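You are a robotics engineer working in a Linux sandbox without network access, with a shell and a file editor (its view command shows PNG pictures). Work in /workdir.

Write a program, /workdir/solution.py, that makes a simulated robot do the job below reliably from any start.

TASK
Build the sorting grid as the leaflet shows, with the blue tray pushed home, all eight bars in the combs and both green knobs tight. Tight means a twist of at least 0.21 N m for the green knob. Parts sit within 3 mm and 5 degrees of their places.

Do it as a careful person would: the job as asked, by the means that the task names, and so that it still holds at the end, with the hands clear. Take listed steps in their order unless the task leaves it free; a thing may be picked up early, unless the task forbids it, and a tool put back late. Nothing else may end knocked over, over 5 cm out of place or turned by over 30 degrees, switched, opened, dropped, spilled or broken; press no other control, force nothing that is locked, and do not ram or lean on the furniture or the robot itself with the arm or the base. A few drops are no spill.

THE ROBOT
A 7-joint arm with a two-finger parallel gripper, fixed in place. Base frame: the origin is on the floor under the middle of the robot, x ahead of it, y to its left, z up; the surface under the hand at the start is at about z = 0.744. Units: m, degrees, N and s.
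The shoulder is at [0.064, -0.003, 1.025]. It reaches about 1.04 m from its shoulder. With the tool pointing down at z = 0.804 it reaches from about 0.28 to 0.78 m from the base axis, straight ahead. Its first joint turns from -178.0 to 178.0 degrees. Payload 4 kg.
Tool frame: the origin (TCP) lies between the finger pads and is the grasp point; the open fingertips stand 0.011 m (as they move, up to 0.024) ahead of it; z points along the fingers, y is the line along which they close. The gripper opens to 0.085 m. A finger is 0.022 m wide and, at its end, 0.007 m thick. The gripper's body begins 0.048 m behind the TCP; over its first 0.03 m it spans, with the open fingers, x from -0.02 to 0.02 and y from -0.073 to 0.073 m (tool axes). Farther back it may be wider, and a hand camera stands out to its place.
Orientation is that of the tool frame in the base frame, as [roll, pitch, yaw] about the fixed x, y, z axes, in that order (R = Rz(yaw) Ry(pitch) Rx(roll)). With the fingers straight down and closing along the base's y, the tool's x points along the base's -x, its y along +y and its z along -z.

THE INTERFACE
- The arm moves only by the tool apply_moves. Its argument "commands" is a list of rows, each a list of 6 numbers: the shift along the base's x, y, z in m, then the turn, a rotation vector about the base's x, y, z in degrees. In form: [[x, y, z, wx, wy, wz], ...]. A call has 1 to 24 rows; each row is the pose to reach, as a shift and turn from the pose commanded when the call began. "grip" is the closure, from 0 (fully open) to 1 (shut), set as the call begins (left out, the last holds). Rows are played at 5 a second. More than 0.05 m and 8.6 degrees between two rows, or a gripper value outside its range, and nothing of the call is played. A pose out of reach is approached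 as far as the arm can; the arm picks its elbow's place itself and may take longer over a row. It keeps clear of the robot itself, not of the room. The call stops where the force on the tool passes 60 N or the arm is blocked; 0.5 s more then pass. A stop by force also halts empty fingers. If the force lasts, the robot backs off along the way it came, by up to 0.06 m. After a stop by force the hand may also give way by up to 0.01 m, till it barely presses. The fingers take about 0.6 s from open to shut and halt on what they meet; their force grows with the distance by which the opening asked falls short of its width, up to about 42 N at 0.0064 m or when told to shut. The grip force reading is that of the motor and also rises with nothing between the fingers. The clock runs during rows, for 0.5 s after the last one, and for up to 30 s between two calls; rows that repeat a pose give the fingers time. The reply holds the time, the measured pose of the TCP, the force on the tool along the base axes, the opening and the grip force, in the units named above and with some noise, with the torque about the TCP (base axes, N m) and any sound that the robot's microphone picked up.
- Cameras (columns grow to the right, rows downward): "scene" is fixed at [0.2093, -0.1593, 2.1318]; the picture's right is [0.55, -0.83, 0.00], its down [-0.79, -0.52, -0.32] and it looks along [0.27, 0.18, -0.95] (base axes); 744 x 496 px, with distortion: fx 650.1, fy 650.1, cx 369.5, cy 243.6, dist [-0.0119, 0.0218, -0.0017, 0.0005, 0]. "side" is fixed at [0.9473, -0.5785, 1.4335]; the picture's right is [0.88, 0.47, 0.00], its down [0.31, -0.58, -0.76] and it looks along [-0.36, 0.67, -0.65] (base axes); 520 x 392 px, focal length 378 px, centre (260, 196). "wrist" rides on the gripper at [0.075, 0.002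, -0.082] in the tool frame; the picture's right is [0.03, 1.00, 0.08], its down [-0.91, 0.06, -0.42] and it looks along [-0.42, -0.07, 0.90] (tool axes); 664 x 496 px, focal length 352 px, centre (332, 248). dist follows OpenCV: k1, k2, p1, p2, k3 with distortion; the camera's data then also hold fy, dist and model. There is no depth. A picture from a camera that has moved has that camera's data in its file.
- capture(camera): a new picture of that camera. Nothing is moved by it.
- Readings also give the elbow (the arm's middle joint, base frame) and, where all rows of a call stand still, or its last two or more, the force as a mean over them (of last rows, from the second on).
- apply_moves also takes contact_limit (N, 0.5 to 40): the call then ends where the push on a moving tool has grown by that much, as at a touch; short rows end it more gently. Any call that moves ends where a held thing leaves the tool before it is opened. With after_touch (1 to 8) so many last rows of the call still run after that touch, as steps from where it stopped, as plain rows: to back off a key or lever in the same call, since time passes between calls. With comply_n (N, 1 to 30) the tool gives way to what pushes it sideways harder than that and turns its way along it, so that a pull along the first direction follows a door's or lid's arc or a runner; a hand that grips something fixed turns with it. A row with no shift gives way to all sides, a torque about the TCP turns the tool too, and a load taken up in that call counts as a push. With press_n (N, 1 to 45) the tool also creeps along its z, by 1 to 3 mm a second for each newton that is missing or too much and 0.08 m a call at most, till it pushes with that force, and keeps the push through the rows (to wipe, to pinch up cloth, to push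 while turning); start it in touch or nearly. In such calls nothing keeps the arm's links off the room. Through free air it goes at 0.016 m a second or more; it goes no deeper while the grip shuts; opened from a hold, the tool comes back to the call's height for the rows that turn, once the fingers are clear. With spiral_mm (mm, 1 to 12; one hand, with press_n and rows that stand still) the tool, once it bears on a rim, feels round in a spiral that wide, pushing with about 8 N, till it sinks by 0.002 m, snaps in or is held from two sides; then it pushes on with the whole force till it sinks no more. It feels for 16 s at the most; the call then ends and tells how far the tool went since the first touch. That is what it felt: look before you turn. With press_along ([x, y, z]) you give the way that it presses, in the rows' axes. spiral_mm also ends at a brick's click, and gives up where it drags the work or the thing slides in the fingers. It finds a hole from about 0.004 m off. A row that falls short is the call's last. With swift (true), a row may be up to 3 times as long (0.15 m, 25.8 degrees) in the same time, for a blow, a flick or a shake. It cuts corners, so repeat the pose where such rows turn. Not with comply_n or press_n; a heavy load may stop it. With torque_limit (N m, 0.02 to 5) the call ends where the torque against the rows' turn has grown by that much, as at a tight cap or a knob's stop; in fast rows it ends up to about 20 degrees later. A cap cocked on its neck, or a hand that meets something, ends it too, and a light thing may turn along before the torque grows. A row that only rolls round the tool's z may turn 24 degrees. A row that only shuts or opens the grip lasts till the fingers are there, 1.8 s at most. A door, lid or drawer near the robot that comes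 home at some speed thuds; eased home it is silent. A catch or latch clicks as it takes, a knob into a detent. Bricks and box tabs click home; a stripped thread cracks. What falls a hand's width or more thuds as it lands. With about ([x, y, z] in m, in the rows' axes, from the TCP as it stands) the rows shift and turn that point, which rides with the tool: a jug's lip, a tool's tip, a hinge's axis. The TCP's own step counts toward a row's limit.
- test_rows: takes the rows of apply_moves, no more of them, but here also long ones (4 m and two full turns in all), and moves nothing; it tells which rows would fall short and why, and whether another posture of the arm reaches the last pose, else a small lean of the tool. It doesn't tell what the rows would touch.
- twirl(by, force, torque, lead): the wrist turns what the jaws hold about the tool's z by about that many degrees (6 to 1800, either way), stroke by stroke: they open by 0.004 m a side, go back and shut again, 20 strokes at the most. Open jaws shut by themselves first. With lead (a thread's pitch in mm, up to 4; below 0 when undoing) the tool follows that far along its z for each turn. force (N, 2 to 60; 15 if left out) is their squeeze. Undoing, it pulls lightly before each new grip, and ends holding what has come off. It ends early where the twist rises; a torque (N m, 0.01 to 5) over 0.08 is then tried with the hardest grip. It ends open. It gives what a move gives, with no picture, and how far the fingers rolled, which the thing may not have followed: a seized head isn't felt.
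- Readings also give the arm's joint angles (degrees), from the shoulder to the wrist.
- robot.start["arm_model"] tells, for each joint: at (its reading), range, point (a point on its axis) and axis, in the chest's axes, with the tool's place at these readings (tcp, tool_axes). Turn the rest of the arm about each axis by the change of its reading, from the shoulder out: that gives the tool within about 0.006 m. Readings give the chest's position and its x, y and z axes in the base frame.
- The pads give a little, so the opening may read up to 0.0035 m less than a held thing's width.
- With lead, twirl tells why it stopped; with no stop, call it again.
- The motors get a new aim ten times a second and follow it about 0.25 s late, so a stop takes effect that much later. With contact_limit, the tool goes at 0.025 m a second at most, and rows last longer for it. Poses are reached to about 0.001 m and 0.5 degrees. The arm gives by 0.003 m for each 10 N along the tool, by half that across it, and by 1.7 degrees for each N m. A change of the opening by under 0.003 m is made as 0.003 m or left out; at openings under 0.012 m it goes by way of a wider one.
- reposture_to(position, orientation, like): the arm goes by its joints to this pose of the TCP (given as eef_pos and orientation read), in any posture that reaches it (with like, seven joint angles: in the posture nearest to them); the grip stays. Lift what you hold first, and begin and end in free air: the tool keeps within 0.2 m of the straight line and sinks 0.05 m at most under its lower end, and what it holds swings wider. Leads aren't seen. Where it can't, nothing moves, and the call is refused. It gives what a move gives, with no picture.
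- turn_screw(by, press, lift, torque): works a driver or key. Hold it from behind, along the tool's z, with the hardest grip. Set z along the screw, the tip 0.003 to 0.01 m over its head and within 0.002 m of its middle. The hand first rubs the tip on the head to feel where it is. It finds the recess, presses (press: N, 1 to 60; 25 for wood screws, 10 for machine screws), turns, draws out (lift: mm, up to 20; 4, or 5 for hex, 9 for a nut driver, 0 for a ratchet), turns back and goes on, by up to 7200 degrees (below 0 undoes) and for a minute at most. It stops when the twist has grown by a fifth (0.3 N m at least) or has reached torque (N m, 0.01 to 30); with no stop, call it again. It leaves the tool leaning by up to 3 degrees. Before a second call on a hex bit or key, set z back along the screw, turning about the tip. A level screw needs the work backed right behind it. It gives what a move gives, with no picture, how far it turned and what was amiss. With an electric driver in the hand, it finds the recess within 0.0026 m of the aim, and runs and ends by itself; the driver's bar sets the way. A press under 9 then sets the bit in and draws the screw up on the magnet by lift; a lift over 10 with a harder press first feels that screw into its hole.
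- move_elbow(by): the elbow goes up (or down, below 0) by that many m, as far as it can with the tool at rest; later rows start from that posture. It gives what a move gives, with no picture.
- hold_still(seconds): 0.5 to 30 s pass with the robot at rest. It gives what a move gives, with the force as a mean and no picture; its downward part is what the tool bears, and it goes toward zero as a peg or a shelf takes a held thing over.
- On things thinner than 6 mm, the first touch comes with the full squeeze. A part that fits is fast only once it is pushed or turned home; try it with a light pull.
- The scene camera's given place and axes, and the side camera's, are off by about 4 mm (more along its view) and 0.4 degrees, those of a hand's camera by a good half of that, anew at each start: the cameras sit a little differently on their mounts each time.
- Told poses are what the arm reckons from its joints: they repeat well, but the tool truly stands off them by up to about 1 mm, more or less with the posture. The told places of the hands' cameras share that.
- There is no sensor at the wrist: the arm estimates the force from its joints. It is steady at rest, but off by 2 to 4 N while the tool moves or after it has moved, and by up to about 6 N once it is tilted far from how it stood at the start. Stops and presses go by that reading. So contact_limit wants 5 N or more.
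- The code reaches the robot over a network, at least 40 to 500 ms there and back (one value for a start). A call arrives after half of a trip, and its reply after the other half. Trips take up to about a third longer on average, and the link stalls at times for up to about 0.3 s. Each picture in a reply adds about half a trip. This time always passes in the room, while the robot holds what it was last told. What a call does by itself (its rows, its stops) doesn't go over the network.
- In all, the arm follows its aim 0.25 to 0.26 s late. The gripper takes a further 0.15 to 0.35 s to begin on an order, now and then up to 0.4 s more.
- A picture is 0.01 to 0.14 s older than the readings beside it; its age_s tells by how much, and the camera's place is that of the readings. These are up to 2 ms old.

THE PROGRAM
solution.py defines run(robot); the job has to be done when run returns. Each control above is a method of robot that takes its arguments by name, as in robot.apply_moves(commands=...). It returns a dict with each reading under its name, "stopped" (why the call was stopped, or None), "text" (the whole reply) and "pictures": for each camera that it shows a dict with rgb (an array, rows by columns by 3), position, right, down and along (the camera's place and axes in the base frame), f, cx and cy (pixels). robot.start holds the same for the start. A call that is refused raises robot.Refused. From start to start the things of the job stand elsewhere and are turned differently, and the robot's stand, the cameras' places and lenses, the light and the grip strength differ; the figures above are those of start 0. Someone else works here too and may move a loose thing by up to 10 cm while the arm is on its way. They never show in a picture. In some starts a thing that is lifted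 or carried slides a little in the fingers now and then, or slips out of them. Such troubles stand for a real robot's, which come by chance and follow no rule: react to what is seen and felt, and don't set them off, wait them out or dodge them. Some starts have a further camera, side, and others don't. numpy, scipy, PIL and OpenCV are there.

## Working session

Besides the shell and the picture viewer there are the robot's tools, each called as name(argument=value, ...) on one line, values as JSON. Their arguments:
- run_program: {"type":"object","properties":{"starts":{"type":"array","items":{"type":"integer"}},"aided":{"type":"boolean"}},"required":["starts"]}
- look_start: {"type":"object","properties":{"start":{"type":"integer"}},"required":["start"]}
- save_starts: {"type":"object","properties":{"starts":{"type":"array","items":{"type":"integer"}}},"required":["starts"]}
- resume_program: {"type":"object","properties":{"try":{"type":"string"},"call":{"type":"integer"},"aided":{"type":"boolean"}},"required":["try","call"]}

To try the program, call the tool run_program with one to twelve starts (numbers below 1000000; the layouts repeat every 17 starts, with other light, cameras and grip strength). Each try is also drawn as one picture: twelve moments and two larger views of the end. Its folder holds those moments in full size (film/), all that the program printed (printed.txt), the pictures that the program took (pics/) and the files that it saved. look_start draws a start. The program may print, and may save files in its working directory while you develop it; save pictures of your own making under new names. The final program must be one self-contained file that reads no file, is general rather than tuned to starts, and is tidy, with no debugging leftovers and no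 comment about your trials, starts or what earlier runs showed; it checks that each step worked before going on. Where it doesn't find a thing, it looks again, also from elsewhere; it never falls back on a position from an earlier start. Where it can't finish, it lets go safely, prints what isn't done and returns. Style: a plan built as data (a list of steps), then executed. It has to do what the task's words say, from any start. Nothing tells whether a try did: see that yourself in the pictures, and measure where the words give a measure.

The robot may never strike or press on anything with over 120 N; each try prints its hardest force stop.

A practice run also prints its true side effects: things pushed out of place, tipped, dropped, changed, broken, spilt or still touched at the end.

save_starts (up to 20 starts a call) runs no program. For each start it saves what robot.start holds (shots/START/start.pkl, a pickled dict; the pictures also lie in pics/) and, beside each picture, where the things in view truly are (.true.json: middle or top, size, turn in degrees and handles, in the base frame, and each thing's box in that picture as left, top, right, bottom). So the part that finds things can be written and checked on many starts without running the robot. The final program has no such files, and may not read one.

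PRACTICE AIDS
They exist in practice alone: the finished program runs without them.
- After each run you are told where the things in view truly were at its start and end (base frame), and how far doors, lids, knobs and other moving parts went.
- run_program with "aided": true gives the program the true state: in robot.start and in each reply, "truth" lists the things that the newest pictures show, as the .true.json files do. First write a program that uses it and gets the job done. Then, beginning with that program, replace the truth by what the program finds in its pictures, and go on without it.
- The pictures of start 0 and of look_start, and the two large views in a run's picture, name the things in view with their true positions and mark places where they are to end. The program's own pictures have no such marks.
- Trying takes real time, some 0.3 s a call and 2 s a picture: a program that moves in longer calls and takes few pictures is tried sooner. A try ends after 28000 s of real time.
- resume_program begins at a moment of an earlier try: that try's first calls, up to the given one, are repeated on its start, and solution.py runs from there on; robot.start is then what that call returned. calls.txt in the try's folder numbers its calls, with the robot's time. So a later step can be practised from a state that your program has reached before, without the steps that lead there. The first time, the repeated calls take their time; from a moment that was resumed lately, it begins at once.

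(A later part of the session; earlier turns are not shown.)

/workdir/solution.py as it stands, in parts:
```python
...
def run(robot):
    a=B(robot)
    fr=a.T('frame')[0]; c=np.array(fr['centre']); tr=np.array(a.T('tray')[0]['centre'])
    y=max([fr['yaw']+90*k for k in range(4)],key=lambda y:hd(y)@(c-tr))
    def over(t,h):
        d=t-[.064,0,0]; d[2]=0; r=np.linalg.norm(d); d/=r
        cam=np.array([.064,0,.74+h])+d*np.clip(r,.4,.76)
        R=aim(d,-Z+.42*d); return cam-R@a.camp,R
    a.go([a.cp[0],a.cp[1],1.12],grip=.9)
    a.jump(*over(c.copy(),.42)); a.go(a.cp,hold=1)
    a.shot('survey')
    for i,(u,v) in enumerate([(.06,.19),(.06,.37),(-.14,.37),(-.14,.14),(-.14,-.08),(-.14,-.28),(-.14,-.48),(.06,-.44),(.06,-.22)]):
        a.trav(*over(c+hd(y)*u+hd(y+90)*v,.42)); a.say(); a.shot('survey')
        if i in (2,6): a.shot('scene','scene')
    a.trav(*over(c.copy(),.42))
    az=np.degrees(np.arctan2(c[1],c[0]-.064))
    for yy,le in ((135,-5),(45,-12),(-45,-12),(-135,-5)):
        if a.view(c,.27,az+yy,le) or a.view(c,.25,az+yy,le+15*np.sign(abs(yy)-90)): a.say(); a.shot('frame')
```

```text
 t 14.4 p [0.4846 0.2376 1.0503] err [ 0.2434 -0.061  -0.1294] [-0.09  0.16 -0.22] F [-1.1, -1.2, -1.4] M [-0.04, -0.29, 0.08] w 0.0096 0.1 q [11.8, 10.8, -20.8, 99.0, 6.4, 48.4, -5.8]
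 t 16.7 p [0.3225 0.244  1.0504] err [ 0.02   -0.4892 -0.0294] [-0.26  0.01  0.08] F [-0.5, -0.7, -1.6] M [-0.02, -0.18, -0.02] w 0.0096 0.0 q [13.3, -8.0, -24.9, 116.7, -6.6, 48.1, 7.9]
 t 19.8 p [0.4193 0.02   1.0502] err [ 0.0773 -0.0918 -0.2294] [-0.1   0.08  0.09] F [-2.1, 0.7, -2.7] M [-0.36, -0.41, 0.01] w 0.0096 0.0 q [-4.3, -7.5, -6.3, 117.2, -1.4, 47.6, 1.6]
 t 22.4 p [ 0.3558 -0.2026  1.0505] err [-0.3867  0.4117  0.0706] [ 0.22 -0.17 -0.13] F [-1.2, 0.5, -3.2] M [-0.36, -0.16, 0.22] w 0.0096 0.1 q [-21.1, -8.3, 11.4, 117.8, 3.2, 47.6, -4.2]
 t 24.8 p [ 0.3445 -0.3682  1.0504] err [-0.52    0.2439 -0.0294] [ 0.26 -0.04 -0.08] F [-1.3, -1.3, -2.4] M [0.0, -0.37, -0.04] w 0.0096 0.0 q [-31.1, 6.8, 24.2, 103.5, -4.7, 47.8, 4.0]
 t 27.3 p [ 0.3655 -0.5647  1.0505] err [ 0.3667 -0.2382  0.0706] [0.21 0.21 0.18] F [-0.6, -2.0, -2.1] M [-0.01, -0.23, 0.06] w 0.0096 0.0 q [-47.1, 31.4, 26.1, 69.7, -17.7, 59.7, 11.3]
 t 29.9 p [ 0.5522 -0.5167  1.0503] err [ 0.2643  0.2558 -0.1294] [ 0.06  0.06 -0.26] F [-1.5, -0.9, -2.2] M [-0.33, -0.27, 0.16] w 0.0096 0.1 q [-37.9, 42.2, 21.3, 49.4, -16.9, 67.9, 7.3]
 t 32.5 p [ 0.5294 -0.305   1.0501] err [-0.1512  0.0244 -0.3294] [ 0.28 -0.08 -0.02] F [-0.9, -1.1, -2.3] M [-0.13, -0.39, 0.15] w 0.0096 0.1 q [-20.4, 19.3, 18.0, 87.3, -9.2, 51.8, 7.0]
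 t 40.9 p [ 0.4961 -0.1371  0.9494] err [ 0.1857  0.1445 -0.2531] [-0.19  0.12 -0.15] F [-2.0, -1.1, -0.1] M [0.06, -0.34, -0.14] w 0.0096 0.1 q [-24.5, 28.1, -7.3, 88.4, 0.4, 67.5, 137.3]
 t 44.8 p [ 0.4504 -0.132   0.9461] err [-0.1233  0.3422  0.3466] [ 0.05 -0.09 -0.17] F [-0.9, 0.0, -1.3] M [-0.27, -0.41, 0.03] w 0.0096 0.1 q [-19.6, 15.8, 8.5, 109.5, -16.4, 49.5, 67.3]
 t 49.7 p [ 0.474  -0.0767  0.9457] err [ 0.3422 -0.1767 -0.0534] [-0.13 -0.18  0.05] F [-2.1, -0.9, -1.5] M [-0.23, -0.44, -0.01] w 0.0096 0.0 q [22.4, 18.4, 33.3, 108.6, -0.8, 48.2, -50.9]
 t 53.6 p [ 0.5112 -0.1102  0.9497] err [-0.0445 -0.1143  0.0469] [-0.14  0.04 -0.16] F [-1.1, -1.7, -1.1] M [0.11, -0.32, -0.11] w 0.0096 0.1 q [19.2, 34.8, 50.8, 88.5, -23.2, 72.2, -115.7]

start 3: the program ran to its end; ended at 49 s after 35 calls; force stops 0; side effects: none; picture: runs/005_start3/film.png
truly, at the start (base frame, m): brown grid frame middle [0.568, 0.313, 0.787], turned -44.0 degrees; blue catch tray middle [0.425, 0.153, 0.765], turned -123.0 degrees; black comb middle [0.195, 0.298, 0.756], turned -140.0 degrees; yellow clamp strip middle [0.287, 0.371, 0.768], turned 61.0 degrees; grid bar middle [0.689, 0.117, 0.769], turned 139.0 degrees; grid bar middle [0.716, 0.148, 0.769], turned 139.0 degrees; grid bar middle [0.743, 0.179, 0.769], turned 139.0 degrees; grid bar middle [0.367, 0.43, 0.753], turned 132.0 degrees; black comb middle [0.631, -0.126, 0.762], turned 4.0 degrees; yellow clamp strip middle [0.619, 0.069, 0.768], turned 32.0 degrees; grid bar middle [0.386, 0.515, 0.769], turned 127.0 degrees; grid bar middle [0.419, 0.539, 0.769], turned 127.0 degrees; grid bar middle [0.552, -0.003, 0.761], turned 154.0 degrees; grid bar middle [0.688, 0.06, 0.753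], turned 138.0 degrees; green knob middle [0.226, 0.459, 0.765], turned -118.0 degrees; green knob middle [0.531, -0.07, 0.757], turned -47.0 degrees
truly, at the end (base frame, m): brown grid frame middle [0.568, 0.313, 0.787], turned -44.0 degrees; blue catch tray middle [0.425, 0.153, 0.765], turned -123.0 degrees; black comb middle [0.195, 0.298, 0.756], turned -140.0 degrees; yellow clamp strip middle [0.287, 0.371, 0.768], turned 61.0 degrees; grid bar middle [0.689, 0.117, 0.769], turned 139.0 degrees; grid bar middle [0.716, 0.148, 0.769], turned 139.0 degrees; grid bar middle [0.743, 0.179, 0.769], turned 139.0 degrees; grid bar middle [0.367, 0.43, 0.753], turned 132.0 degrees; black comb middle [0.631, -0.126, 0.762], turned 4.0 degrees; yellow clamp strip middle [0.619, 0.069, 0.768], turned 32.0 degrees; grid bar middle [0.386, 0.515, 0.769], turned 127.0 degrees; grid bar middle [0.419, 0.539, 0.769], turned 127.0 degrees; grid bar middle [0.552, -0.003, 0.761], turned 154.0 degrees; grid bar middle [0.688, 0.06, 0.753], turned 138.0 degrees; green knob middle [0.226, 0.459, 0.765], turned -118.0 degrees; green knob middle [0.531, -0.07, 0.757], turned -47.0 degrees
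 t 11.9 p [0.4435 0.4572 1.0517] err [-0.5454  0.0363  0.0513] [-0.1  -0.15  0.18] F [-0.6, 0.5, 1.8] M [-0.15, -0.32, 0.1] w 0.0092 0.0 q [45.2, 24.3, -7.2, 79.1, 4.4, 54.0, -2.9]
 t 14.0 p [0.3237 0.5754 1.0516] err [-0.166  -0.2061 -0.0487] [-0.2  -0.01 -0.13] F [-1.0, -2.0, 1.6] M [0.2, -0.31, 0.09] w 0.0092 0.1 q [58.5, 29.7, -11.8, 70.8, 8.0, 57.5, -5.2]
 t 16.1 p [0.1903 0.4296 1.052 ] err [0.0633 0.1895 0.3513] [-0.03  0.2   0.05] F [-1.2, -2.1, 0.4] M [0.32, -0.34, 0.1] w 0.0092 0.2 q [56.1, 5.3, -18.0, 104.8, 2.2, 47.5, -1.5]
 t 18.6 p [0.3388 0.2802 1.0517] err [ 0.168  -0.8481  0.0513] [0.01 0.12 0.11] F [-1.6, -1.0, 0.7] M [0.11, -0.29, -0.1] w 0.0092 0.0 q [40.1, -2.5, -4.3, 112.5, -0.9, 47.3, 1.4]
 t 20.9 p [0.4876 0.145  1.0517] err [ 0.1631 -0.3558  0.0513] [ 0.01 -0.02  0.05] F [-1.0, -2.3, 1.1] M [0.33, -0.29, 0.2] w 0.0092 0.0 q [26.2, 4.7, 8.4, 105.2, -1.4, 47.4, 1.5]
 t 23.1 p [0.6301 0.0187 1.0518] err [ 0.3328 -0.149   0.1513] [-0.09 -0.02  0.19] F [-1.9, -1.4, 1.4] M [0.24, -0.37, 0.14] w 0.0092 0.1 q [14.7, 20.6, 18.6, 85.2, -9.7, 52.6, 7.7]
 t 25.3 p [ 0.7728 -0.1119  1.0515] err [-0.0852 -0.0364 -0.1487] [ 0.07 -0.13  0.19] F [-1.4, -2.9, 0.1] M [0.44, -0.3, 0.23] w 0.0092 0.1 q [-1.5, 43.3, 19.9, 46.9, -16.4, 68.8, 7.4]
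 t 27.3 p [0.7803 0.0444 1.0511] err [ 0.0095  0.1327 -0.5487] [-0.1   0.08 -0.09] F [-0.9, -3.4, 0.9] M [0.35, -0.29, 0.25] w 0.0092 0.0 q [9.8, 43.3, 16.8, 46.4, -13.6, 68.9, 5.9]
 t 29.2 p [0.7265 0.1937 1.0516] err [-0.1126 -0.0936 -0.0487] [ 0.15 -0.18 -0.17] F [-1.7, -3.1, 0.9] M [0.49, -0.37, 0.16] w 0.0092 0.2 q [23.0, 38.2, 15.4, 55.9, -12.1, 64.1, 6.3]
 t 37.1 p [0.6016 0.2862 0.9636] err [-0.406  -0.3904 -0.5241] [ 0.14  0.17 -0.15] F [-1.2, -1.6, 1.0] M [0.17, -0.29, 0.14] w 0.0092 0.1 q [19.8, 50.9, -18.4, 44.6, 10.4, 89.7, 134.3]
 t 40.8 p [0.5362 0.2581 0.9577] err [-0.5428 -0.1588 -0.3357] [ 0.08 -0.12 -0.06] F [-1.9, -1.0, -0.4] M [0.06, -0.43, 0.08] w 0.0092 0.1 q [21.4, 30.5, -2.2, 83.4, -10.0, 59.1, 58.1]
 t 45.3 p [0.5133 0.3439 0.9577] err [ 0.0412 -0.3572 -0.3357] [-0.02 -0.1  -0.04] F [-1.3, -1.1, 0.1] M [0.25, -0.29, 0.22] w 0.0092 0.1 q [58.6, 35.7, 28.4, 77.5, -7.9, 62.3, -46.1]
 t 49.0 p [0.5941 0.3465 0.9641] err [-0.3096 -0.506  -0.0241] [ 0.05 -0.22 -0.02] F [-1.1, -1.0, 0.6] M [0.21, -0.18, 0.09] w 0.0092 0.1 q [45.7, 56.3, 41.0, 36.8, -29.0, 96.6, -125.3]

start 4: the program ran to its end; ended at 55 s after 35 calls; force stops 0; side effects: none; picture: runs/005_start4/film.png
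truly, at the start (base frame, m): brown grid frame middle [0.611, 0.267, 0.784], turned 139.0 degrees; blue catch tray middle [0.477, 0.11, 0.76], turned 39.0 degrees; black comb middle [0.268, 0.254, 0.758], turned -134.0 degrees; yellow clamp strip middle [0.328, 0.31, 0.762], turned -131.0 degrees; grid bar middle [0.305, 0.44, 0.747], turned 118.0 degrees; grid bar middle [0.438, 0.265, 0.747], turned -133.0 degrees; grid bar middle [0.458, 0.433, 0.764], turned -17.0 degrees; grid bar middle [0.486, 0.554, 0.747], turned 132.0 degrees; black comb middle [0.572, -0.053, 0.758], turned -134.0 degrees; yellow clamp strip middle [0.659, 0.014, 0.762], turned 13.0 degrees; grid bar middle [0.906, 0.131, 0.747], turned -51.0 degrees; grid bar middle [0.81, -0.087, 0.749], turned -55.0 degrees; grid bar middle [0.79, 0.122, 0.764], turned 118.0 degrees; grid bar middle [0.752, 0.057, 0.763], turned 123.0 degrees; green knob middle [0.231, 0.354, 0.76], turned -136.0 degrees; green knob middle [0.675, -0.139, 0.76], turned 81.0 degrees
truly, at the end (base frame, m): brown grid frame middle [0.611, 0.267, 0.784], turned 139.0 degrees; blue catch tray middle [0.477, 0.11, 0.76], turned 39.0 degrees; black comb middle [0.268, 0.254, 0.758], turned -134.0 degrees; yellow clamp strip middle [0.328, 0.31, 0.762], turned -131.0 degrees; grid bar middle [0.305, 0.44, 0.747], turned 118.0 degrees; grid bar middle [0.438, 0.265, 0.747], turned -133.0 degrees; grid bar middle [0.458, 0.433, 0.764], turned -17.0 degrees; grid bar middle [0.486, 0.554, 0.747], turned 132.0 degrees; black comb middle [0.572, -0.053, 0.758], turned -134.0 degrees; yellow clamp strip middle [0.659, 0.014, 0.762], turned 13.0 degrees; grid bar middle [0.906, 0.131, 0.747], turned -51.0 degrees; grid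 bar middle [0.81, -0.087, 0.749], turned -55.0 degrees; grid bar middle [0.79, 0.122, 0.764], turned 118.0 degrees; grid bar middle [0.752, 0.057, 0.763], turned 123.0 degrees; green knob middle [0.231, 0.354, 0.76], turned -136.0 degrees; green knob middle [0.675, -0.139, 0.76], turned 81.0 degrees
 t 12.7 p [0.4711 0.4081 1.0495] err [-0.0281 -0.085   0.2997] [0.08 0.05 0.13] F [1.4, -0.3, -0.5] M [-0.01, 0.15, -0.04] w 0.0083 0.0 q [38.8, 22.1, -8.6, 83.0, 4.7, 52.4, -3.6]
 t 15.2 p [0.3444 0.5175 1.0493] err [-0.4787  0.1902  0.0997] [-0.03  0.12 -0.1 ] F [1.6, 0.4, -0.9] M [-0.08, 0.18, -0.1] w 0.0083 0.0 q [51.8, 24.1, -14.2, 80.4, 8.4, 53.6, -6.3]
 t 17.6 p [0.2176 0.3637 1.0495] err [ 0.2444 -0.3527  0.2997] [-0.15 -0.14  0.05] F [1.6, -0.2, -1.4] M [0.06, 0.14, 0.02] w 0.0083 0.0 q [46.9, -2.0, -18.8, 112.4, -1.0, 46.7, 1.2]
 t 20.6 p [0.3739 0.2296 1.0492] err [ 0.1787 -0.5822 -0.0003] [ 0.01 -0.01 -0.02] F [0.9, 0.3, -1.3] M [-0.08, 0.08, -0.17] w 0.0083 0.1 q [31.6, -3.4, -4.2, 113.9, -0.4, 46.7, 0.3]
 t 23.3 p [0.5336 0.1032 1.049 ] err [-0.2383 -0.8132 -0.2003] [0.14 0.22 0.25] F [1.8, 0.4, -0.5] M [0.09, 0.26, -0.06] w 0.0083 0.0 q [18.5, 9.4, 7.8, 100.3, -2.5, 47.9, 2.3]
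 t 25.7 p [ 0.6846 -0.0166  1.0489] err [-0.3488 -0.475  -0.3003] [0.1  0.18 0.16] F [0.9, 0.5, -0.3] M [0.05, 0.22, 0.05] w 0.0083 0.1 q [8.0, 28.2, 16.3, 73.7, -10.6, 56.7, 7.2]
 t 27.9 p [ 0.767  -0.1269  1.0493] err [0.1184 0.3672 0.0997] [-0.08  0.1  -0.1 ] F [1.0, 0.9, -0.8] M [-0.06, 0.11, -0.11] w 0.0083 0.0 q [-3.3, 42.8, 17.8, 47.9, -14.2, 68.1, 6.1]
 t 30.5 p [0.7785 0.0231 1.0492] err [ 0.5618  0.039  -0.0003] [ 0.   -0.02 -0.07] F [0.4, 0.3, 0.1] M [0.1, 0.1, -0.02] w 0.0083 0.0 q [7.5, 42.6, 14.6, 47.9, -11.8, 67.8, 5.1]
 t 32.8 p [0.7605 0.1602 1.049 ] err [ 0.3861 -0.0026 -0.2003] [ 0.   -0.02 -0.18] F [0.8, -0.2, 0.5] M [0.13, 0.13, -0.11] w 0.0083 0.0 q [18.3, 42.6, 14.1, 48.0, -11.4, 67.6, 4.9]
 t 41.3 p [0.6369 0.2738 0.9556] err [ 0.1366 -0.6384 -0.3484] [0.22 0.03 0.06] F [-0.4, 1.6, 0.4] M [-0.28, 0.02, 0.05] w 0.0083 0.1 q [18.6, 55.8, -18.3, 35.7, 11.1, 93.1, 131.9]
 t 45.3 p [0.6115 0.2212 0.9519] err [-0.1754 -0.3756 -0.0926] [ 0.19 -0.07 -0.12] F [0.1, -0.2, -0.5] M [0.01, 0.03, -0.06] w 0.0083 0.1 q [13.9, 37.8, -5.0, 71.6, -7.4, 63.5, 56.1]
 t 50.3 p [0.566  0.266  0.9519] err [ 0.4244 -0.3246 -0.0926] [-0.15  0.16  0.04] F [0.9, 0.3, -0.2] M [0.03, 0.15, -0.05] w 0.0083 0.1 q [47.8, 35.9, 26.4, 77.9, -7.4, 61.1, -42.7]
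 t 54.4 p [0.6035 0.2927 0.9563] err [-0.0616 -0.0634  0.3516] [ 0.03 -0.22 -0.  ] F [0.0, 2.4, 0.5] M [-0.46, 0.1, -0.03] w 0.0083 0.1 q [44.2, 53.3, 42.6, 46.3, -28.7, 91.7, -123.8]

start 5: the program ran to its end; ended at 58 s after 35 calls; force stops 0; side effects: none; picture: runs/005_start5/film.png
truly, at the start (base frame, m): brown grid frame middle [0.52, -0.097, 0.79], turned -96.0 degrees; blue catch tray middle [0.337, -0.117, 0.765], turned 3.0 degrees; black comb middle [0.271, 0.183, 0.763], turned -174.0 degrees; yellow clamp strip middle [0.367, 0.151, 0.766], turned 9.0 degrees; grid bar middle [0.474, -0.314, 0.769], turned 95.0 degrees; grid bar middle [0.517, -0.31, 0.769], turned -85.0 degrees; grid bar middle [0.531, 0.252, 0.752], turned 11.0 degrees; grid bar middle [0.633, 0.165, 0.757], turned -169.0 degrees; black comb middle [0.294, -0.307, 0.763], turned -165.0 degrees; yellow clamp strip middle [0.379, -0.342, 0.766], turned 22.0 degrees; grid bar middle [0.547, -0.446, 0.752], turned 13.0 degrees; grid bar middle [0.503, 0.145, 0.769], turned 91.0 degrees; grid bar middle [0.371, -0.46, 0.759], turned 150.0 degrees; grid bar middle [0.656, -0.263, 0.752], turned 89.0 degrees; green knob middle [0.338, 0.023, 0.757], turned -177.0 degrees; green knob middle [0.301, -0.543, 0.757], turned 81.0 degrees
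truly, at the end (base frame, m): brown grid frame middle [0.52, -0.097, 0.79], turned -96.0 degrees; blue catch tray middle [0.337, -0.117, 0.765], turned 3.0 degrees; black comb middle [0.271, 0.183, 0.763], turned -174.0 degrees; yellow clamp strip middle [0.367, 0.151, 0.766], turned 9.0 degrees; grid bar middle [0.474, -0.314, 0.769], turned 95.0 degrees; grid bar middle [0.517, -0.31, 0.769], turned -85.0 degrees; grid bar middle [0.531, 0.252, 0.752], turned 11.0 degrees; grid bar middle [0.633, 0.165, 0.757], turned -169.0 degrees; black comb middle [0.294, -0.307, 0.763], turned -165.0 degrees; yellow clamp strip middle [0.379, -0.342, 0.766], turned 22.0 degrees; grid bar middle [0.547, -0.446, 0.752], turned 13.0 degrees; grid bar middle [0.503, 0.145, 0.769], turned 91.0 degrees; grid bar middle [0.371, -0.46, 0.759], turned 150.0 degrees; grid bar middle [0.656, -0.263, 0.752], turned 89.0 degrees; green knob middle [0.338, 0.023, 0.757], turned -177.0 degrees; green knob middle [0.301, -0.543, 0.757], turned 81.0 degrees
 t 12.5 p [0.5584 0.0843 1.0517] err [ 0.0983 -0.4     0.1896] [-0.03  0.18  0.21] F [-1.2, -0.5, -0.2] M [-0.02, -0.13, 0.01] w 0.0091 0.1 q [2.1, 12.5, -9.2, 96.0, 3.3, 49.2, -3.0]
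 t 15.1 p [0.5791 0.2527 1.0517] err [0.0194 0.6101 0.1896] [ 0.01 -0.02 -0.02] F [-0.2, -0.2, 1.0] M [-0.12, -0.18, 0.12] w 0.0091 0.1 q [16.1, 22.2, -14.5, 82.9, 8.2, 52.9, -6.6]
 t 17.7 p [0.3842 0.2643 1.0515] err [ 0.0849 -0.0264 -0.0104] [ 0.08  0.04 -0.14] F [-1.5, -2.2, -1.9] M [0.33, -0.37, 0.14] w 0.0091 0.0 q [17.4, 1.1, -21.9, 109.2, 0.7, 46.9, -1.0]
 t 21.0 p [0.4168 0.066  1.0515] err [-0.2216 -0.1971 -0.0104] [-0.12  0.16  0.02] F [-0.1, -1.9, 1.1] M [0.04, -0.03, 0.12] w 0.0091 0.1 q [3.1, -7.0, -6.5, 116.5, -1.0, 47.9, 0.6]
 t 23.8 p [ 0.3843 -0.1622  1.0516] err [-0.243  -0.1552  0.0896] [0.12 0.03 0.04] F [-0.8, -1.8, -0.2] M [0.09, -0.11, 0.18] w 0.0091 0.0 q [-13.8, -7.7, 10.9, 117.0, 3.3, 47.9, -4.5]
 t 26.5 p [ 0.3301 -0.3254  1.0512] err [-0.264   0.0174 -0.3104] [ 0.14  0.11 -0.05] F [0.0, -2.2, 0.5] M [0.24, -0.03, 0.14] w 0.0091 0.0 q [-25.4, 0.6, 25.2, 109.6, 0.2, 47.2, -1.1]
 t 29.1 p [ 0.3175 -0.5206  1.0516] err [-0.5207 -0.1422  0.0896] [ 0.02 -0.09  0.27] F [-0.8, -0.8, -0.4] M [-0.01, -0.14, 0.16] w 0.0091 0.0 q [-43.2, 23.1, 30.8, 83.5, -17.0, 54.3, 12.6]
 t 32.1 p [ 0.5112 -0.5061  1.051 ] err [ 0.1351  0.2722 -0.5104] [-0.01 -0.01 -0.17] F [-2.6, 0.4, 0.6] M [-0.24, -0.26, 0.13] w 0.0091 0.0 q [-36.4, 36.4, 24.5, 60.6, -17.9, 63.1, 9.4]
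 t 35.0 p [ 0.5255 -0.2946  1.0511] err [ 0.0017  0.4684 -0.4104] [ 0.07 -0.07 -0.09] F [-0.9, -0.6, 1.4] M [0.02, -0.01, 0.12] w 0.0091 0.1 q [-17.5, 18.1, 20.3, 89.1, -9.2, 51.3, 6.7]
 t 43.8 p [ 0.5312 -0.1278  0.9658] err [-0.2167  0.1896 -0.401 ] [-0.08 -0.05  0.01] F [-1.7, 0.3, 0.0] M [-0.29, -0.39, 0.15] w 0.0091 0.1 q [-22.5, 31.1, -8.5, 80.1, 1.1, 72.8, 137.7]
 t 48.0 p [ 0.4716 -0.1196  0.9609] err [ 0.3992  0.3784 -0.0623] [ 0.14 -0.03  0.13] F [-1.7, -1.6, 0.4] M [0.17, -0.31, -0.04] w 0.0091 0.1 q [-17.9, 16.7, 7.4, 104.9, -15.5, 53.1, 66.7]
 t 53.2 p [ 0.4969 -0.0484  0.9609] err [-0.1216 -0.1992 -0.0623] [-0.    0.   -0.19] F [-0.6, 0.3, 0.2] M [-0.16, -0.19, -0.09] w 0.0091 0.1 q [23.7, 19.4, 30.6, 103.3, -0.3, 52.4, -52.1]
 t 57.4 p [ 0.5513 -0.0859  0.9659] err [ 0.3104 -0.3167 -0.301 ] [-0.14  0.03  0.02] F [-1.4, 0.0, -1.0] M [-0.17, -0.04, 0.07] w 0.0091 0.0 q [18.6, 37.4, 47.6, 79.1, -22.9, 77.7, -118.1]

start 6: the program ran to its end; ended at 49 s after 35 calls; force stops 0; side effects: none; picture: runs/005_start6/film.png
truly, at the start (base frame, m): brown grid frame middle [0.491, -0.26, 0.785], turned -179.0 degrees; blue catch tray middle [0.298, -0.284, 0.763], turned 1.0 degrees; black comb middle [0.273, -0.091, 0.763], turned 152.0 degrees; yellow clamp strip middle [0.365, -0.098, 0.767], turned 129.0 degrees; grid bar middle [0.449, -0.084, 0.767], turned 87.0 degrees; grid bar middle [0.439, 0.024, 0.757], turned -12.0 degrees; grid bar middle [0.529, -0.089, 0.767], turned 87.0 degrees; grid bar middle [0.607, -0.087, 0.751], turned -90.0 degrees; black comb middle [0.244, -0.482, 0.763], turned 169.0 degrees; yellow clamp strip middle [0.354, -0.493, 0.767], turned 168.0 degrees; grid bar middle [0.453, -0.663,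 0.751], turned 92.0 degrees; grid bar middle [0.323, -0.711, 0.754], turned -27.0 degrees; grid bar middle [0.462, -0.532, 0.757], turned 151.0 degrees; grid bar middle [0.602, -0.569, 0.755], turned -4.0 degrees; green knob middle [0.265, -0.005, 0.764], turned -103.0 degrees; green knob middle [0.467, -0.421, 0.756], turned -130.0 degrees
truly, at the end (base frame, m): brown grid frame middle [0.491, -0.26, 0.785], turned -179.0 degrees; blue catch tray middle [0.298, -0.284, 0.763], turned 1.0 degrees; black comb middle [0.273, -0.091, 0.763], turned 152.0 degrees; yellow clamp strip middle [0.365, -0.098, 0.767], turned 129.0 degrees; grid bar middle [0.449, -0.084, 0.767], turned 87.0 degrees; grid bar middle [0.439, 0.024, 0.757], turned -12.0 degrees; grid bar middle [0.529, -0.089, 0.767], turned 87.0 degrees; grid bar middle [0.607, -0.087, 0.751], turned -90.0 degrees; black comb middle [0.244, -0.482, 0.763], turned 169.0 degrees; yellow clamp strip middle [0.354, -0.493, 0.767], turned 168.0 degrees; grid bar middle [0.453, -0.663, 0.751], turned 92.0 degrees; grid bar middle [0.323, -0.711, 0.754], turned -27.0 degrees; grid bar middle [0.462, -0.532, 0.757], turned 151.0 degrees; grid bar middle [0.602, -0.569, 0.755], turned -4.0 degrees; green knob middle [0.265, -0.005, 0.764], turned -103.0 degrees; green knob middle [0.467, -0.421, 0.756], turned -130.0 degrees
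 t 10.0 p [ 0.5043 -0.0591  1.0517] err [ 0.0806 -0.0533  0.2726] [-0.28  0.02  0.  ] F [0.4, -1.4, -0.8] M [0.33, 0.17, 0.03] w 0.0094 0.1 q [-19.2, 5.0, -12.9, 105.1, 2.6, 47.3, -2.8]
 t 12.2 p [0.5004 0.1048 1.0508] err [-0.0174  0.2015 -0.6274] [ 0.05  0.2  -0.27] F [-0.8, -1.8, -0.4] M [0.35, -0.16, -0.1] w 0.0094 0.1 q [-6.8, 6.3, -22.2, 104.1, 4.1, 47.6, -4.3]
 t 14.1 p [0.3946 0.1304 1.0517] err [-0.1143 -0.2781  0.2726] [ 0.14  0.14 -0.19] F [0.3, -1.8, -0.5] M [0.19, -0.06, 0.06] w 0.0094 0.0 q [-5.9, -7.9, -22.9, 116.6, -6.0, 48.2, 6.4]
 t 16.9 p [ 0.3921 -0.1374  1.0518] err [ 0.0198 -0.2427  0.3726] [-0.13 -0.07 -0.05] F [-0.6, 1.3, -0.6] M [-0.02, -0.07, -0.19] w 0.0094 0.0 q [-24.5, -7.8, -1.9, 117.3, 0.2, 47.6, -0.9]
 t 19.2 p [ 0.326  -0.3057  1.0515] err [-0.6299  0.3706  0.0726] [ 0.05 -0.08  0.23] F [1.0, 1.6, -1.4] M [-0.02, 0.08, -0.3] w 0.0094 0.0 q [-36.1, -1.7, 12.6, 111.8, 0.8, 47.0, -1.2]
 t 21.4 p [ 0.3381 -0.5014  1.0515] err [-0.0138  0.1295  0.0726] [0.03 0.12 0.07] F [-0.4, -0.1, 1.3] M [0.2, 0.01, 0.04] w 0.0094 0.0 q [-47.3, 21.2, 19.9, 84.6, -10.2, 52.9, 7.4]
 t 23.6 p [ 0.3315 -0.6633  1.0515] err [-0.4996  0.2062  0.0726] [ 0.11 -0.06  0.24] F [0.0, 0.1, -0.4] M [0.28, 0.24, -0.15] w 0.0094 0.0 q [-59.9, 42.6, 20.4, 48.2, -16.6, 68.4, 7.4]
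 t 26.0 p [ 0.4803 -0.5817  1.0512] err [-0.1277  0.2383 -0.2274] [ 0.09 -0.16 -0.11] F [-2.0, -1.0, 2.1] M [0.38, -0.27, -0.03] w 0.0094 0.0 q [-47.4, 42.5, 17.5, 48.1, -14.2, 68.0, 5.9]
 t 28.1 p [ 0.5258 -0.445   1.0516] err [0.1808 0.2475 0.1726] [-0.07  0.19 -0.08] F [0.6, -1.0, 0.6] M [0.38, 0.23, -0.04] w 0.0094 0.2 q [-35.0, 30.7, 15.4, 69.0, -9.9, 58.6, 5.8]
 t 36.2 p [ 0.4963 -0.2713  0.9575] err [-0.3271 -0.3013 -0.0623] [ 0.12 -0.07  0.03] F [-1.7, 0.0, 1.6] M [-0.03, -0.32, 0.1] w 0.0094 0.1 q [-42.0, 35.3, -14.0, 75.0, 4.5, 74.0, 132.6]
 t 40.0 p [ 0.4599 -0.2701  0.9551] err [0.2466 0.4733 0.2884] [0.07 0.12 0.06] F [-0.4, -1.3, 0.2] M [0.25, -0.13, -0.02] w 0.0094 0.0 q [-37.8, 23.5, 3.7, 95.6, -13.8, 54.9, 62.1]
 t 44.7 p [ 0.4799 -0.2285  0.9543] err [-0.5267  0.1534 -0.5116] [ 0.02 -0.1   0.16] F [0.1, 0.1, 1.3] M [0.19, -0.04, 0.11] w 0.0094 0.1 q [-0.3, 24.5, 31.7, 97.6, -4.7, 53.0, -45.0]
 t 48.5 p [ 0.5017 -0.2537  0.9577] err [-0.2987  0.6729  0.1377] [-0.17 -0.14  0.25] F [0.0, 1.0, 0.4] M [-0.09, -0.06, 0.02] w 0.0094 0.0 q [-1.0, 39.7, 49.9, 77.9, -25.7, 77.9, -115.7]

start 7: the program ran to its end; ended at 56 s after 35 calls; force stops 0; side effects: none; picture: runs/005_start7/film.png
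truly, at the start (base frame, m): brown grid frame middle [0.586, 0.407, 0.781], turned -51.0 degrees; blue catch tray middle [0.413, 0.273, 0.759], turned 74.0 degrees; black comb middle [0.715, 0.197, 0.759], turned -125.0 degrees; yellow clamp strip middle [0.772, 0.254, 0.763], turned 76.0 degrees; grid bar middle [0.373, 0.484, 0.763], turned -56.0 degrees; grid bar middle [0.145, 0.558, 0.748], turned -115.0 degrees; grid bar middle [0.438, 0.528, 0.763], turned -56.0 degrees; grid bar middle [0.266, 0.566, 0.748], turned 43.0 degrees; black comb middle [0.653, -0.038, 0.755], turned 19.0 degrees; yellow clamp strip middle [0.6, 0.131, 0.763], turned 50.0 degrees; grid bar middle [0.215, 0.377, 0.763], turned 133.0 degrees; grid bar middle [0.22, 0.429, 0.762], turned -50.0 degrees; grid bar middle [0.626, 0.199, 0.748], turned -53.0 degrees; grid bar middle [0.301, 0.456, 0.763], turned 133.0 degrees; green knob middle [0.136, 0.456, 0.752], turned 128.0 degrees; green knob middle [0.691, 0.087, 0.76], turned 21.0 degrees
truly, at the end (base frame, m): brown grid frame middle [0.586, 0.407, 0.781], turned -51.0 degrees; blue catch tray middle [0.413, 0.273, 0.759], turned 74.0 degrees; black comb middle [0.715, 0.197, 0.759], turned -125.0 degrees; yellow clamp strip middle [0.772, 0.254, 0.763], turned 76.0 degrees; grid bar middle [0.373, 0.484, 0.763], turned -56.0 degrees; grid bar middle [0.145, 0.558, 0.748], turned -115.0 degrees; grid bar middle [0.438, 0.528, 0.763], turned -56.0 degrees; grid bar middle [0.266, 0.566, 0.748], turned 43.0 degrees; black comb middle [0.653, -0.038, 0.755], turned 19.0 degrees; yellow clamp strip middle [0.6, 0.131, 0.763], turned 50.0 degrees; grid bar middle [0.215, 0.377, 0.763], turned 133.0 degrees; grid bar middle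 [0.22, 0.429, 0.762], turned -50.0 degrees; grid bar middle [0.626, 0.199, 0.748], turned -53.0 degrees; grid bar middle [0.301, 0.456, 0.763], turned 133.0 degrees; green knob middle [0.136, 0.456, 0.752], turned 128.0 degrees; green knob middle [0.691, 0.087, 0.76], turned 21.0 degrees
 t 10.9 p [0.4866 0.5565 1.0547] err [-0.4828 -0.1596 -0.2973] [-0.04 -0.08 -0.18] F [-0.5, -0.4, -1.4] M [0.08, -0.23, -0.08] w 0.0092 0.0 q [51.2, 39.6, -2.8, 52.2, 2.2, 65.5, -0.9]
 t 13.3 p [0.3637 0.6504 1.055 ] err [0.5313 0.1022 0.0027] [-0.02 -0.09 -0.01] F [-0.4, -0.1, 0.1] M [0.07, -0.2, -0.11] w 0.0092 0.0 q [62.6, 42.6, -5.7, 46.6, 4.5, 68.2, -1.4]
 t 15.8 p [0.2327 0.5638 1.055 ] err [ 0.082  -0.0289  0.0027] [ 0.07  0.17 -0.06] F [-0.1, -0.5, -0.9] M [0.09, -0.12, -0.09] w 0.0092 0.1 q [66.2, 23.4, -9.7, 80.0, 5.1, 54.2, -3.2]
 t 19.1 p [0.3627 0.3916 1.0553] err [-0.3721 -0.3728  0.3027] [ 0.04 -0.14  0.1 ] F [-0.4, -0.1, -0.2] M [0.11, -0.01, -0.13] w 0.0092 0.1 q [49.4, 10.5, -3.2, 97.8, 0.7, 48.8, 0.1]
 t 22.0 p [0.4892 0.2348 1.0556] err [-0.1266  0.2718  0.6027] [-0.06  0.29  0.06] F [0.0, -0.3, 0.1] M [0.24, -0.08, 0.04] w 0.0092 0.0 q [33.9, 9.7, 6.7, 98.5, -2.3, 49.4, 2.6]
 t 24.7 p [0.6102 0.0927 1.0551] err [ 0.1868 -0.2232  0.1027] [-0.18 -0.05  0.27] F [-0.2, 1.0, -0.3] M [-0.11, -0.27, -0.11] w 0.0092 0.0 q [19.5, 18.7, 14.1, 87.0, -7.0, 52.2, 6.3]
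 t 27.3 p [ 0.7354 -0.0522  1.0548] err [ 0.2555 -0.5024 -0.1973] [-0.18  0.1  -0.05] F [-0.5, 1.0, -0.2] M [-0.03, -0.27, -0.01] w 0.0092 0.1 q [5.0, 35.9, 19.6, 59.9, -14.5, 63.3, 8.4]
 t 30.3 p [0.7746 0.0852 1.055 ] err [-0.0876 -0.3118  0.0027] [ 0.11 -0.11 -0.09] F [-0.5, 1.0, -0.4] M [-0.21, -0.33, -0.18] w 0.0092 0.0 q [12.7, 42.7, 16.0, 46.9, -13.3, 68.7, 6.2]
 t 32.9 p [0.7298 0.2575 1.0552] err [-0.3985  0.5074  0.2027] [-0.07  0.17 -0.07] F [0.2, 0.2, -0.3] M [0.09, -0.2, -0.01] w 0.0092 0.0 q [25.6, 42.5, 12.4, 46.9, -10.1, 68.8, 4.7]
 t 41.8 p [0.5879 0.3899 0.9543] err [ 0.0164 -0.0406 -0.3285] [ 0.03  0.2  -0.34] F [0.2, 0.6, -0.6] M [-0.08, 0.03, 0.08] w 0.0092 0.1 q [31.2, 60.8, -18.4, 25.0, 12.3, 98.9, 133.3]
 t 46.1 p [0.5664 0.3846 0.9525] err [ 0.0553  0.454  -0.351 ] [-0.2   0.02 -0.04] F [0.0, 0.1, -1.2] M [0.16, -0.08, -0.03] w 0.0092 0.1 q [30.5, 43.5, -4.8, 60.5, -5.9, 68.5, 50.9]
 t 51.4 p [0.5629 0.4268 0.9531] err [-0.246   0.1447  0.249 ] [-0.1   0.01  0.04] F [0.1, 0.1, -0.6] M [0.05, 0.0, 0.03] w 0.0092 0.1 q [54.5, 48.0, 24.5, 53.7, -9.7, 72.7, -43.7]
no ik [0.6031 0.4089 0.9546]
 t 55.9 p [0.5973 0.3742 0.9325] err [-0.1579 -0.0442  0.0277] [ 0.2  -0.02 -0.14] F [0.0, 0.7, -0.5] M [0.12, -0.07, -0.03] w 0.0092 0.0 q [44.1, 49.9, 32.4, 55.6, -34.1, 76.2, -112.7]

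start 8: the program ran to its end; ended at 59 s after 34 calls; force stops 0; side effects: none; picture: runs/005_start8/film.png
truly, at the start (base frame, m): brown grid frame middle [0.261, 0.506, 0.772], turned 165.0 degrees; blue catch tray middle [0.265, 0.318, 0.75], turned 77.0 degrees; black comb middle [0.085, 0.274, 0.749], turned -69.0 degrees; yellow clamp strip middle [0.056, 0.371, 0.754], turned 133.0 degrees; grid bar middle [0.049, 0.453, 0.753], turned -9.0 degrees; grid bar middle [0.031, 0.495, 0.753], turned 171.0 degrees; grid bar middle [0.068, 0.547, 0.753], turned -11.0 degrees; grid bar middle [-0.035, 0.613, 0.738], turned -175.0 degrees; black comb middle [0.564, 0.246, 0.749], turned -85.0 degrees; yellow clamp strip middle [0.503, 0.337, 0.754], turned -76.0 degrees; grid bar middle [0.406, 0.496, 0.738], turned -95.0 degrees; grid bar middle [0.686, 0.263, 0.738], turned -108.0 degrees; grid bar middle [0.625, 0.537, 0.738], turned -111.0 degrees; grid bar middle [0.655, 0.375, 0.738], turned 179.0 degrees; green knob middle [-0.068, 0.334, 0.751], turned -103.0 degrees; green knob middle [0.476, 0.269, 0.751], turned 98.0 degrees
truly, at the end (base frame, m): brown grid frame middle [0.261, 0.506, 0.772], turned 165.0 degrees; blue catch tray middle [0.265, 0.318, 0.75], turned 77.0 degrees; black comb middle [0.085, 0.274, 0.749], turned -69.0 degrees; yellow clamp strip middle [0.056, 0.371, 0.754], turned 133.0 degrees; grid bar middle [0.049, 0.453, 0.753], turned -9.0 degrees; grid bar middle [0.031, 0.495, 0.753], turned 171.0 degrees; grid bar middle [0.068, 0.547, 0.753], turned -11.0 degrees; grid bar middle [-0.035, 0.613, 0.738], turned -175.0 degrees; black comb middle [0.564, 0.246, 0.749], turned -85.0 degrees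; yellow clamp strip middle [0.503, 0.337, 0.754], turned -76.0 degrees; grid bar middle [0.406, 0.496, 0.738], turned -95.0 degrees; grid bar middle [0.686, 0.263, 0.738], turned -108.0 degrees; grid bar middle [0.625, 0.537, 0.738], turned -111.0 degrees; grid bar middle [0.655, 0.375, 0.738], turned 179.0 degrees; green knob middle [-0.068, 0.334, 0.751], turned -103.0 degrees; green knob middle [0.476, 0.269, 0.751], turned 98.0 degrees
 t 11.8 p [0.0902 0.5737 1.0523] err [-0.2335  0.0778  0.2512] [-0.08  0.    0.11] F [0.6, -1.5, -0.6] M [0.34, -0.04, -0.2] w 0.008 0.1 q [81.8, 21.4, -7.2, 83.5, 3.7, 52.7, -2.3]
 t 14.6 p [-0.0731  0.6206  1.0521] err [-0.0431 -0.3034  0.0512] [0.21 0.05 0.02] F [3.3, -1.5, -2.1] M [0.49, 0.44, 0.12] w 0.008 0.1 q [94.8, 29.8, -12.3, 70.7, 8.2, 57.2, -5.0]
 t 18.7 p [-0.1177  0.4296  1.0517] err [ 0.1978 -0.1829 -0.3488] [ 0.24 -0.    0.01] F [2.4, -0.6, -1.8] M [0.48, 0.16, 0.01] w 0.008 0.0 q [61.7, 14.6, -62.2, 101.7, 21.1, 49.8, -18.2]
 t 22.1 p [0.0866 0.3673 1.0523] err [ 0.2417 -0.2403  0.2512] [-0.08  0.01 -0.01] F [0.4, -1.3, 1.2] M [0.19, -0.06, -0.18] w 0.008 0.1 q [27.3, -8.9, -48.8, 114.8, -13.6, 49.2, 16.2]
 t 24.8 p [0.2791 0.3175 1.0521] err [-0.1011 -0.2234  0.0512] [ 0.15  0.01 -0.15] F [2.8, -1.3, 0.3] M [0.31, 0.09, 0.03] w 0.008 0.1 q [14.3, -4.0, -37.2, 113.1, -5.4, 47.4, 6.5]
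 t 27.5 p [0.4625 0.2763 1.0521] err [ 0.2296 -0.0561  0.0512] [0.09 0.04 0.07] F [1.6, -1.2, -1.6] M [0.22, -0.02, -0.07] w 0.008 0.1 q [10.8, 11.6, -28.3, 98.4, 8.7, 48.7, -7.2]
 t 30.2 p [0.6518 0.2324 1.0524] err [ 0.4675 -0.2505  0.3512] [ 0.25 -0.13  0.13] F [2.4, -0.5, -1.9] M [0.21, 0.04, -0.16] w 0.008 0.0 q [9.0, 31.0, -21.6, 70.3, 14.6, 57.9, -9.2]
 t 33.4 p [0.6522 0.4162 1.0517] err [ 0.0703  0.1472 -0.3488] [-0.01 -0.15  0.04] F [2.9, -1.9, -0.4] M [0.34, 0.14, 0.13] w 0.008 0.0 q [27.2, 45.1, -21.8, 44.8, 18.3, 69.5, -7.6]
 t 36.2 p [0.4631 0.4767 1.0522] err [ 0.035  -0.4284  0.1512] [ 0.17 -0.14 -0.23] F [2.5, -0.4, -0.8] M [0.16, 0.09, 0.05] w 0.008 0.0 q [33.6, 30.4, -28.0, 72.7, 18.8, 57.7, -12.5]
 t 45.3 p [0.2717 0.516  0.9449] err [-0.5667  0.0695 -0.4109] [ 0.04 -0.09 -0.13] F [1.1, -1.8, 0.9] M [0.21, 0.01, -0.12] w 0.008 0.1 q [41.3, 53.3, -59.9, 64.3, 39.6, 85.9, 111.1]
 t 49.7 p [0.2796 0.476  0.9421] err [ 0.2134  0.5049 -0.1751] [ 0.04 -0.09 -0.05] F [0.9, -2.6, 0.5] M [0.49, 0.08, -0.29] w 0.008 0.1 q [32.5, 36.9, -45.2, 87.5, 20.3, 57.0, 34.3]
 t 54.0 p [0.2302 0.4879 0.9419] err [-0.2951  0.2866 -0.3751] [-0.    0.    0.07] F [1.8, -2.1, -0.5] M [0.4, 0.12, -0.01] w 0.008 0.1 q [67.8, 29.1, -13.0, 90.1, 19.6, 56.0, -65.3]
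 t 58.3 p [0.2506 0.517  0.9448] err [-0.4695 -0.2667 -0.5109] [-0.08  0.18 -0.05] F [2.2, -0.7, 1.3] M [0.2, 0.14, 0.07] w 0.008 0.1 q [75.0, 40.1, 7.0, 67.3, -1.2, 76.6, -135.5]
```

```bash
cd /workdir; sed -i 's/ a.say();//g' solution.py
```

```text
(no output)
```

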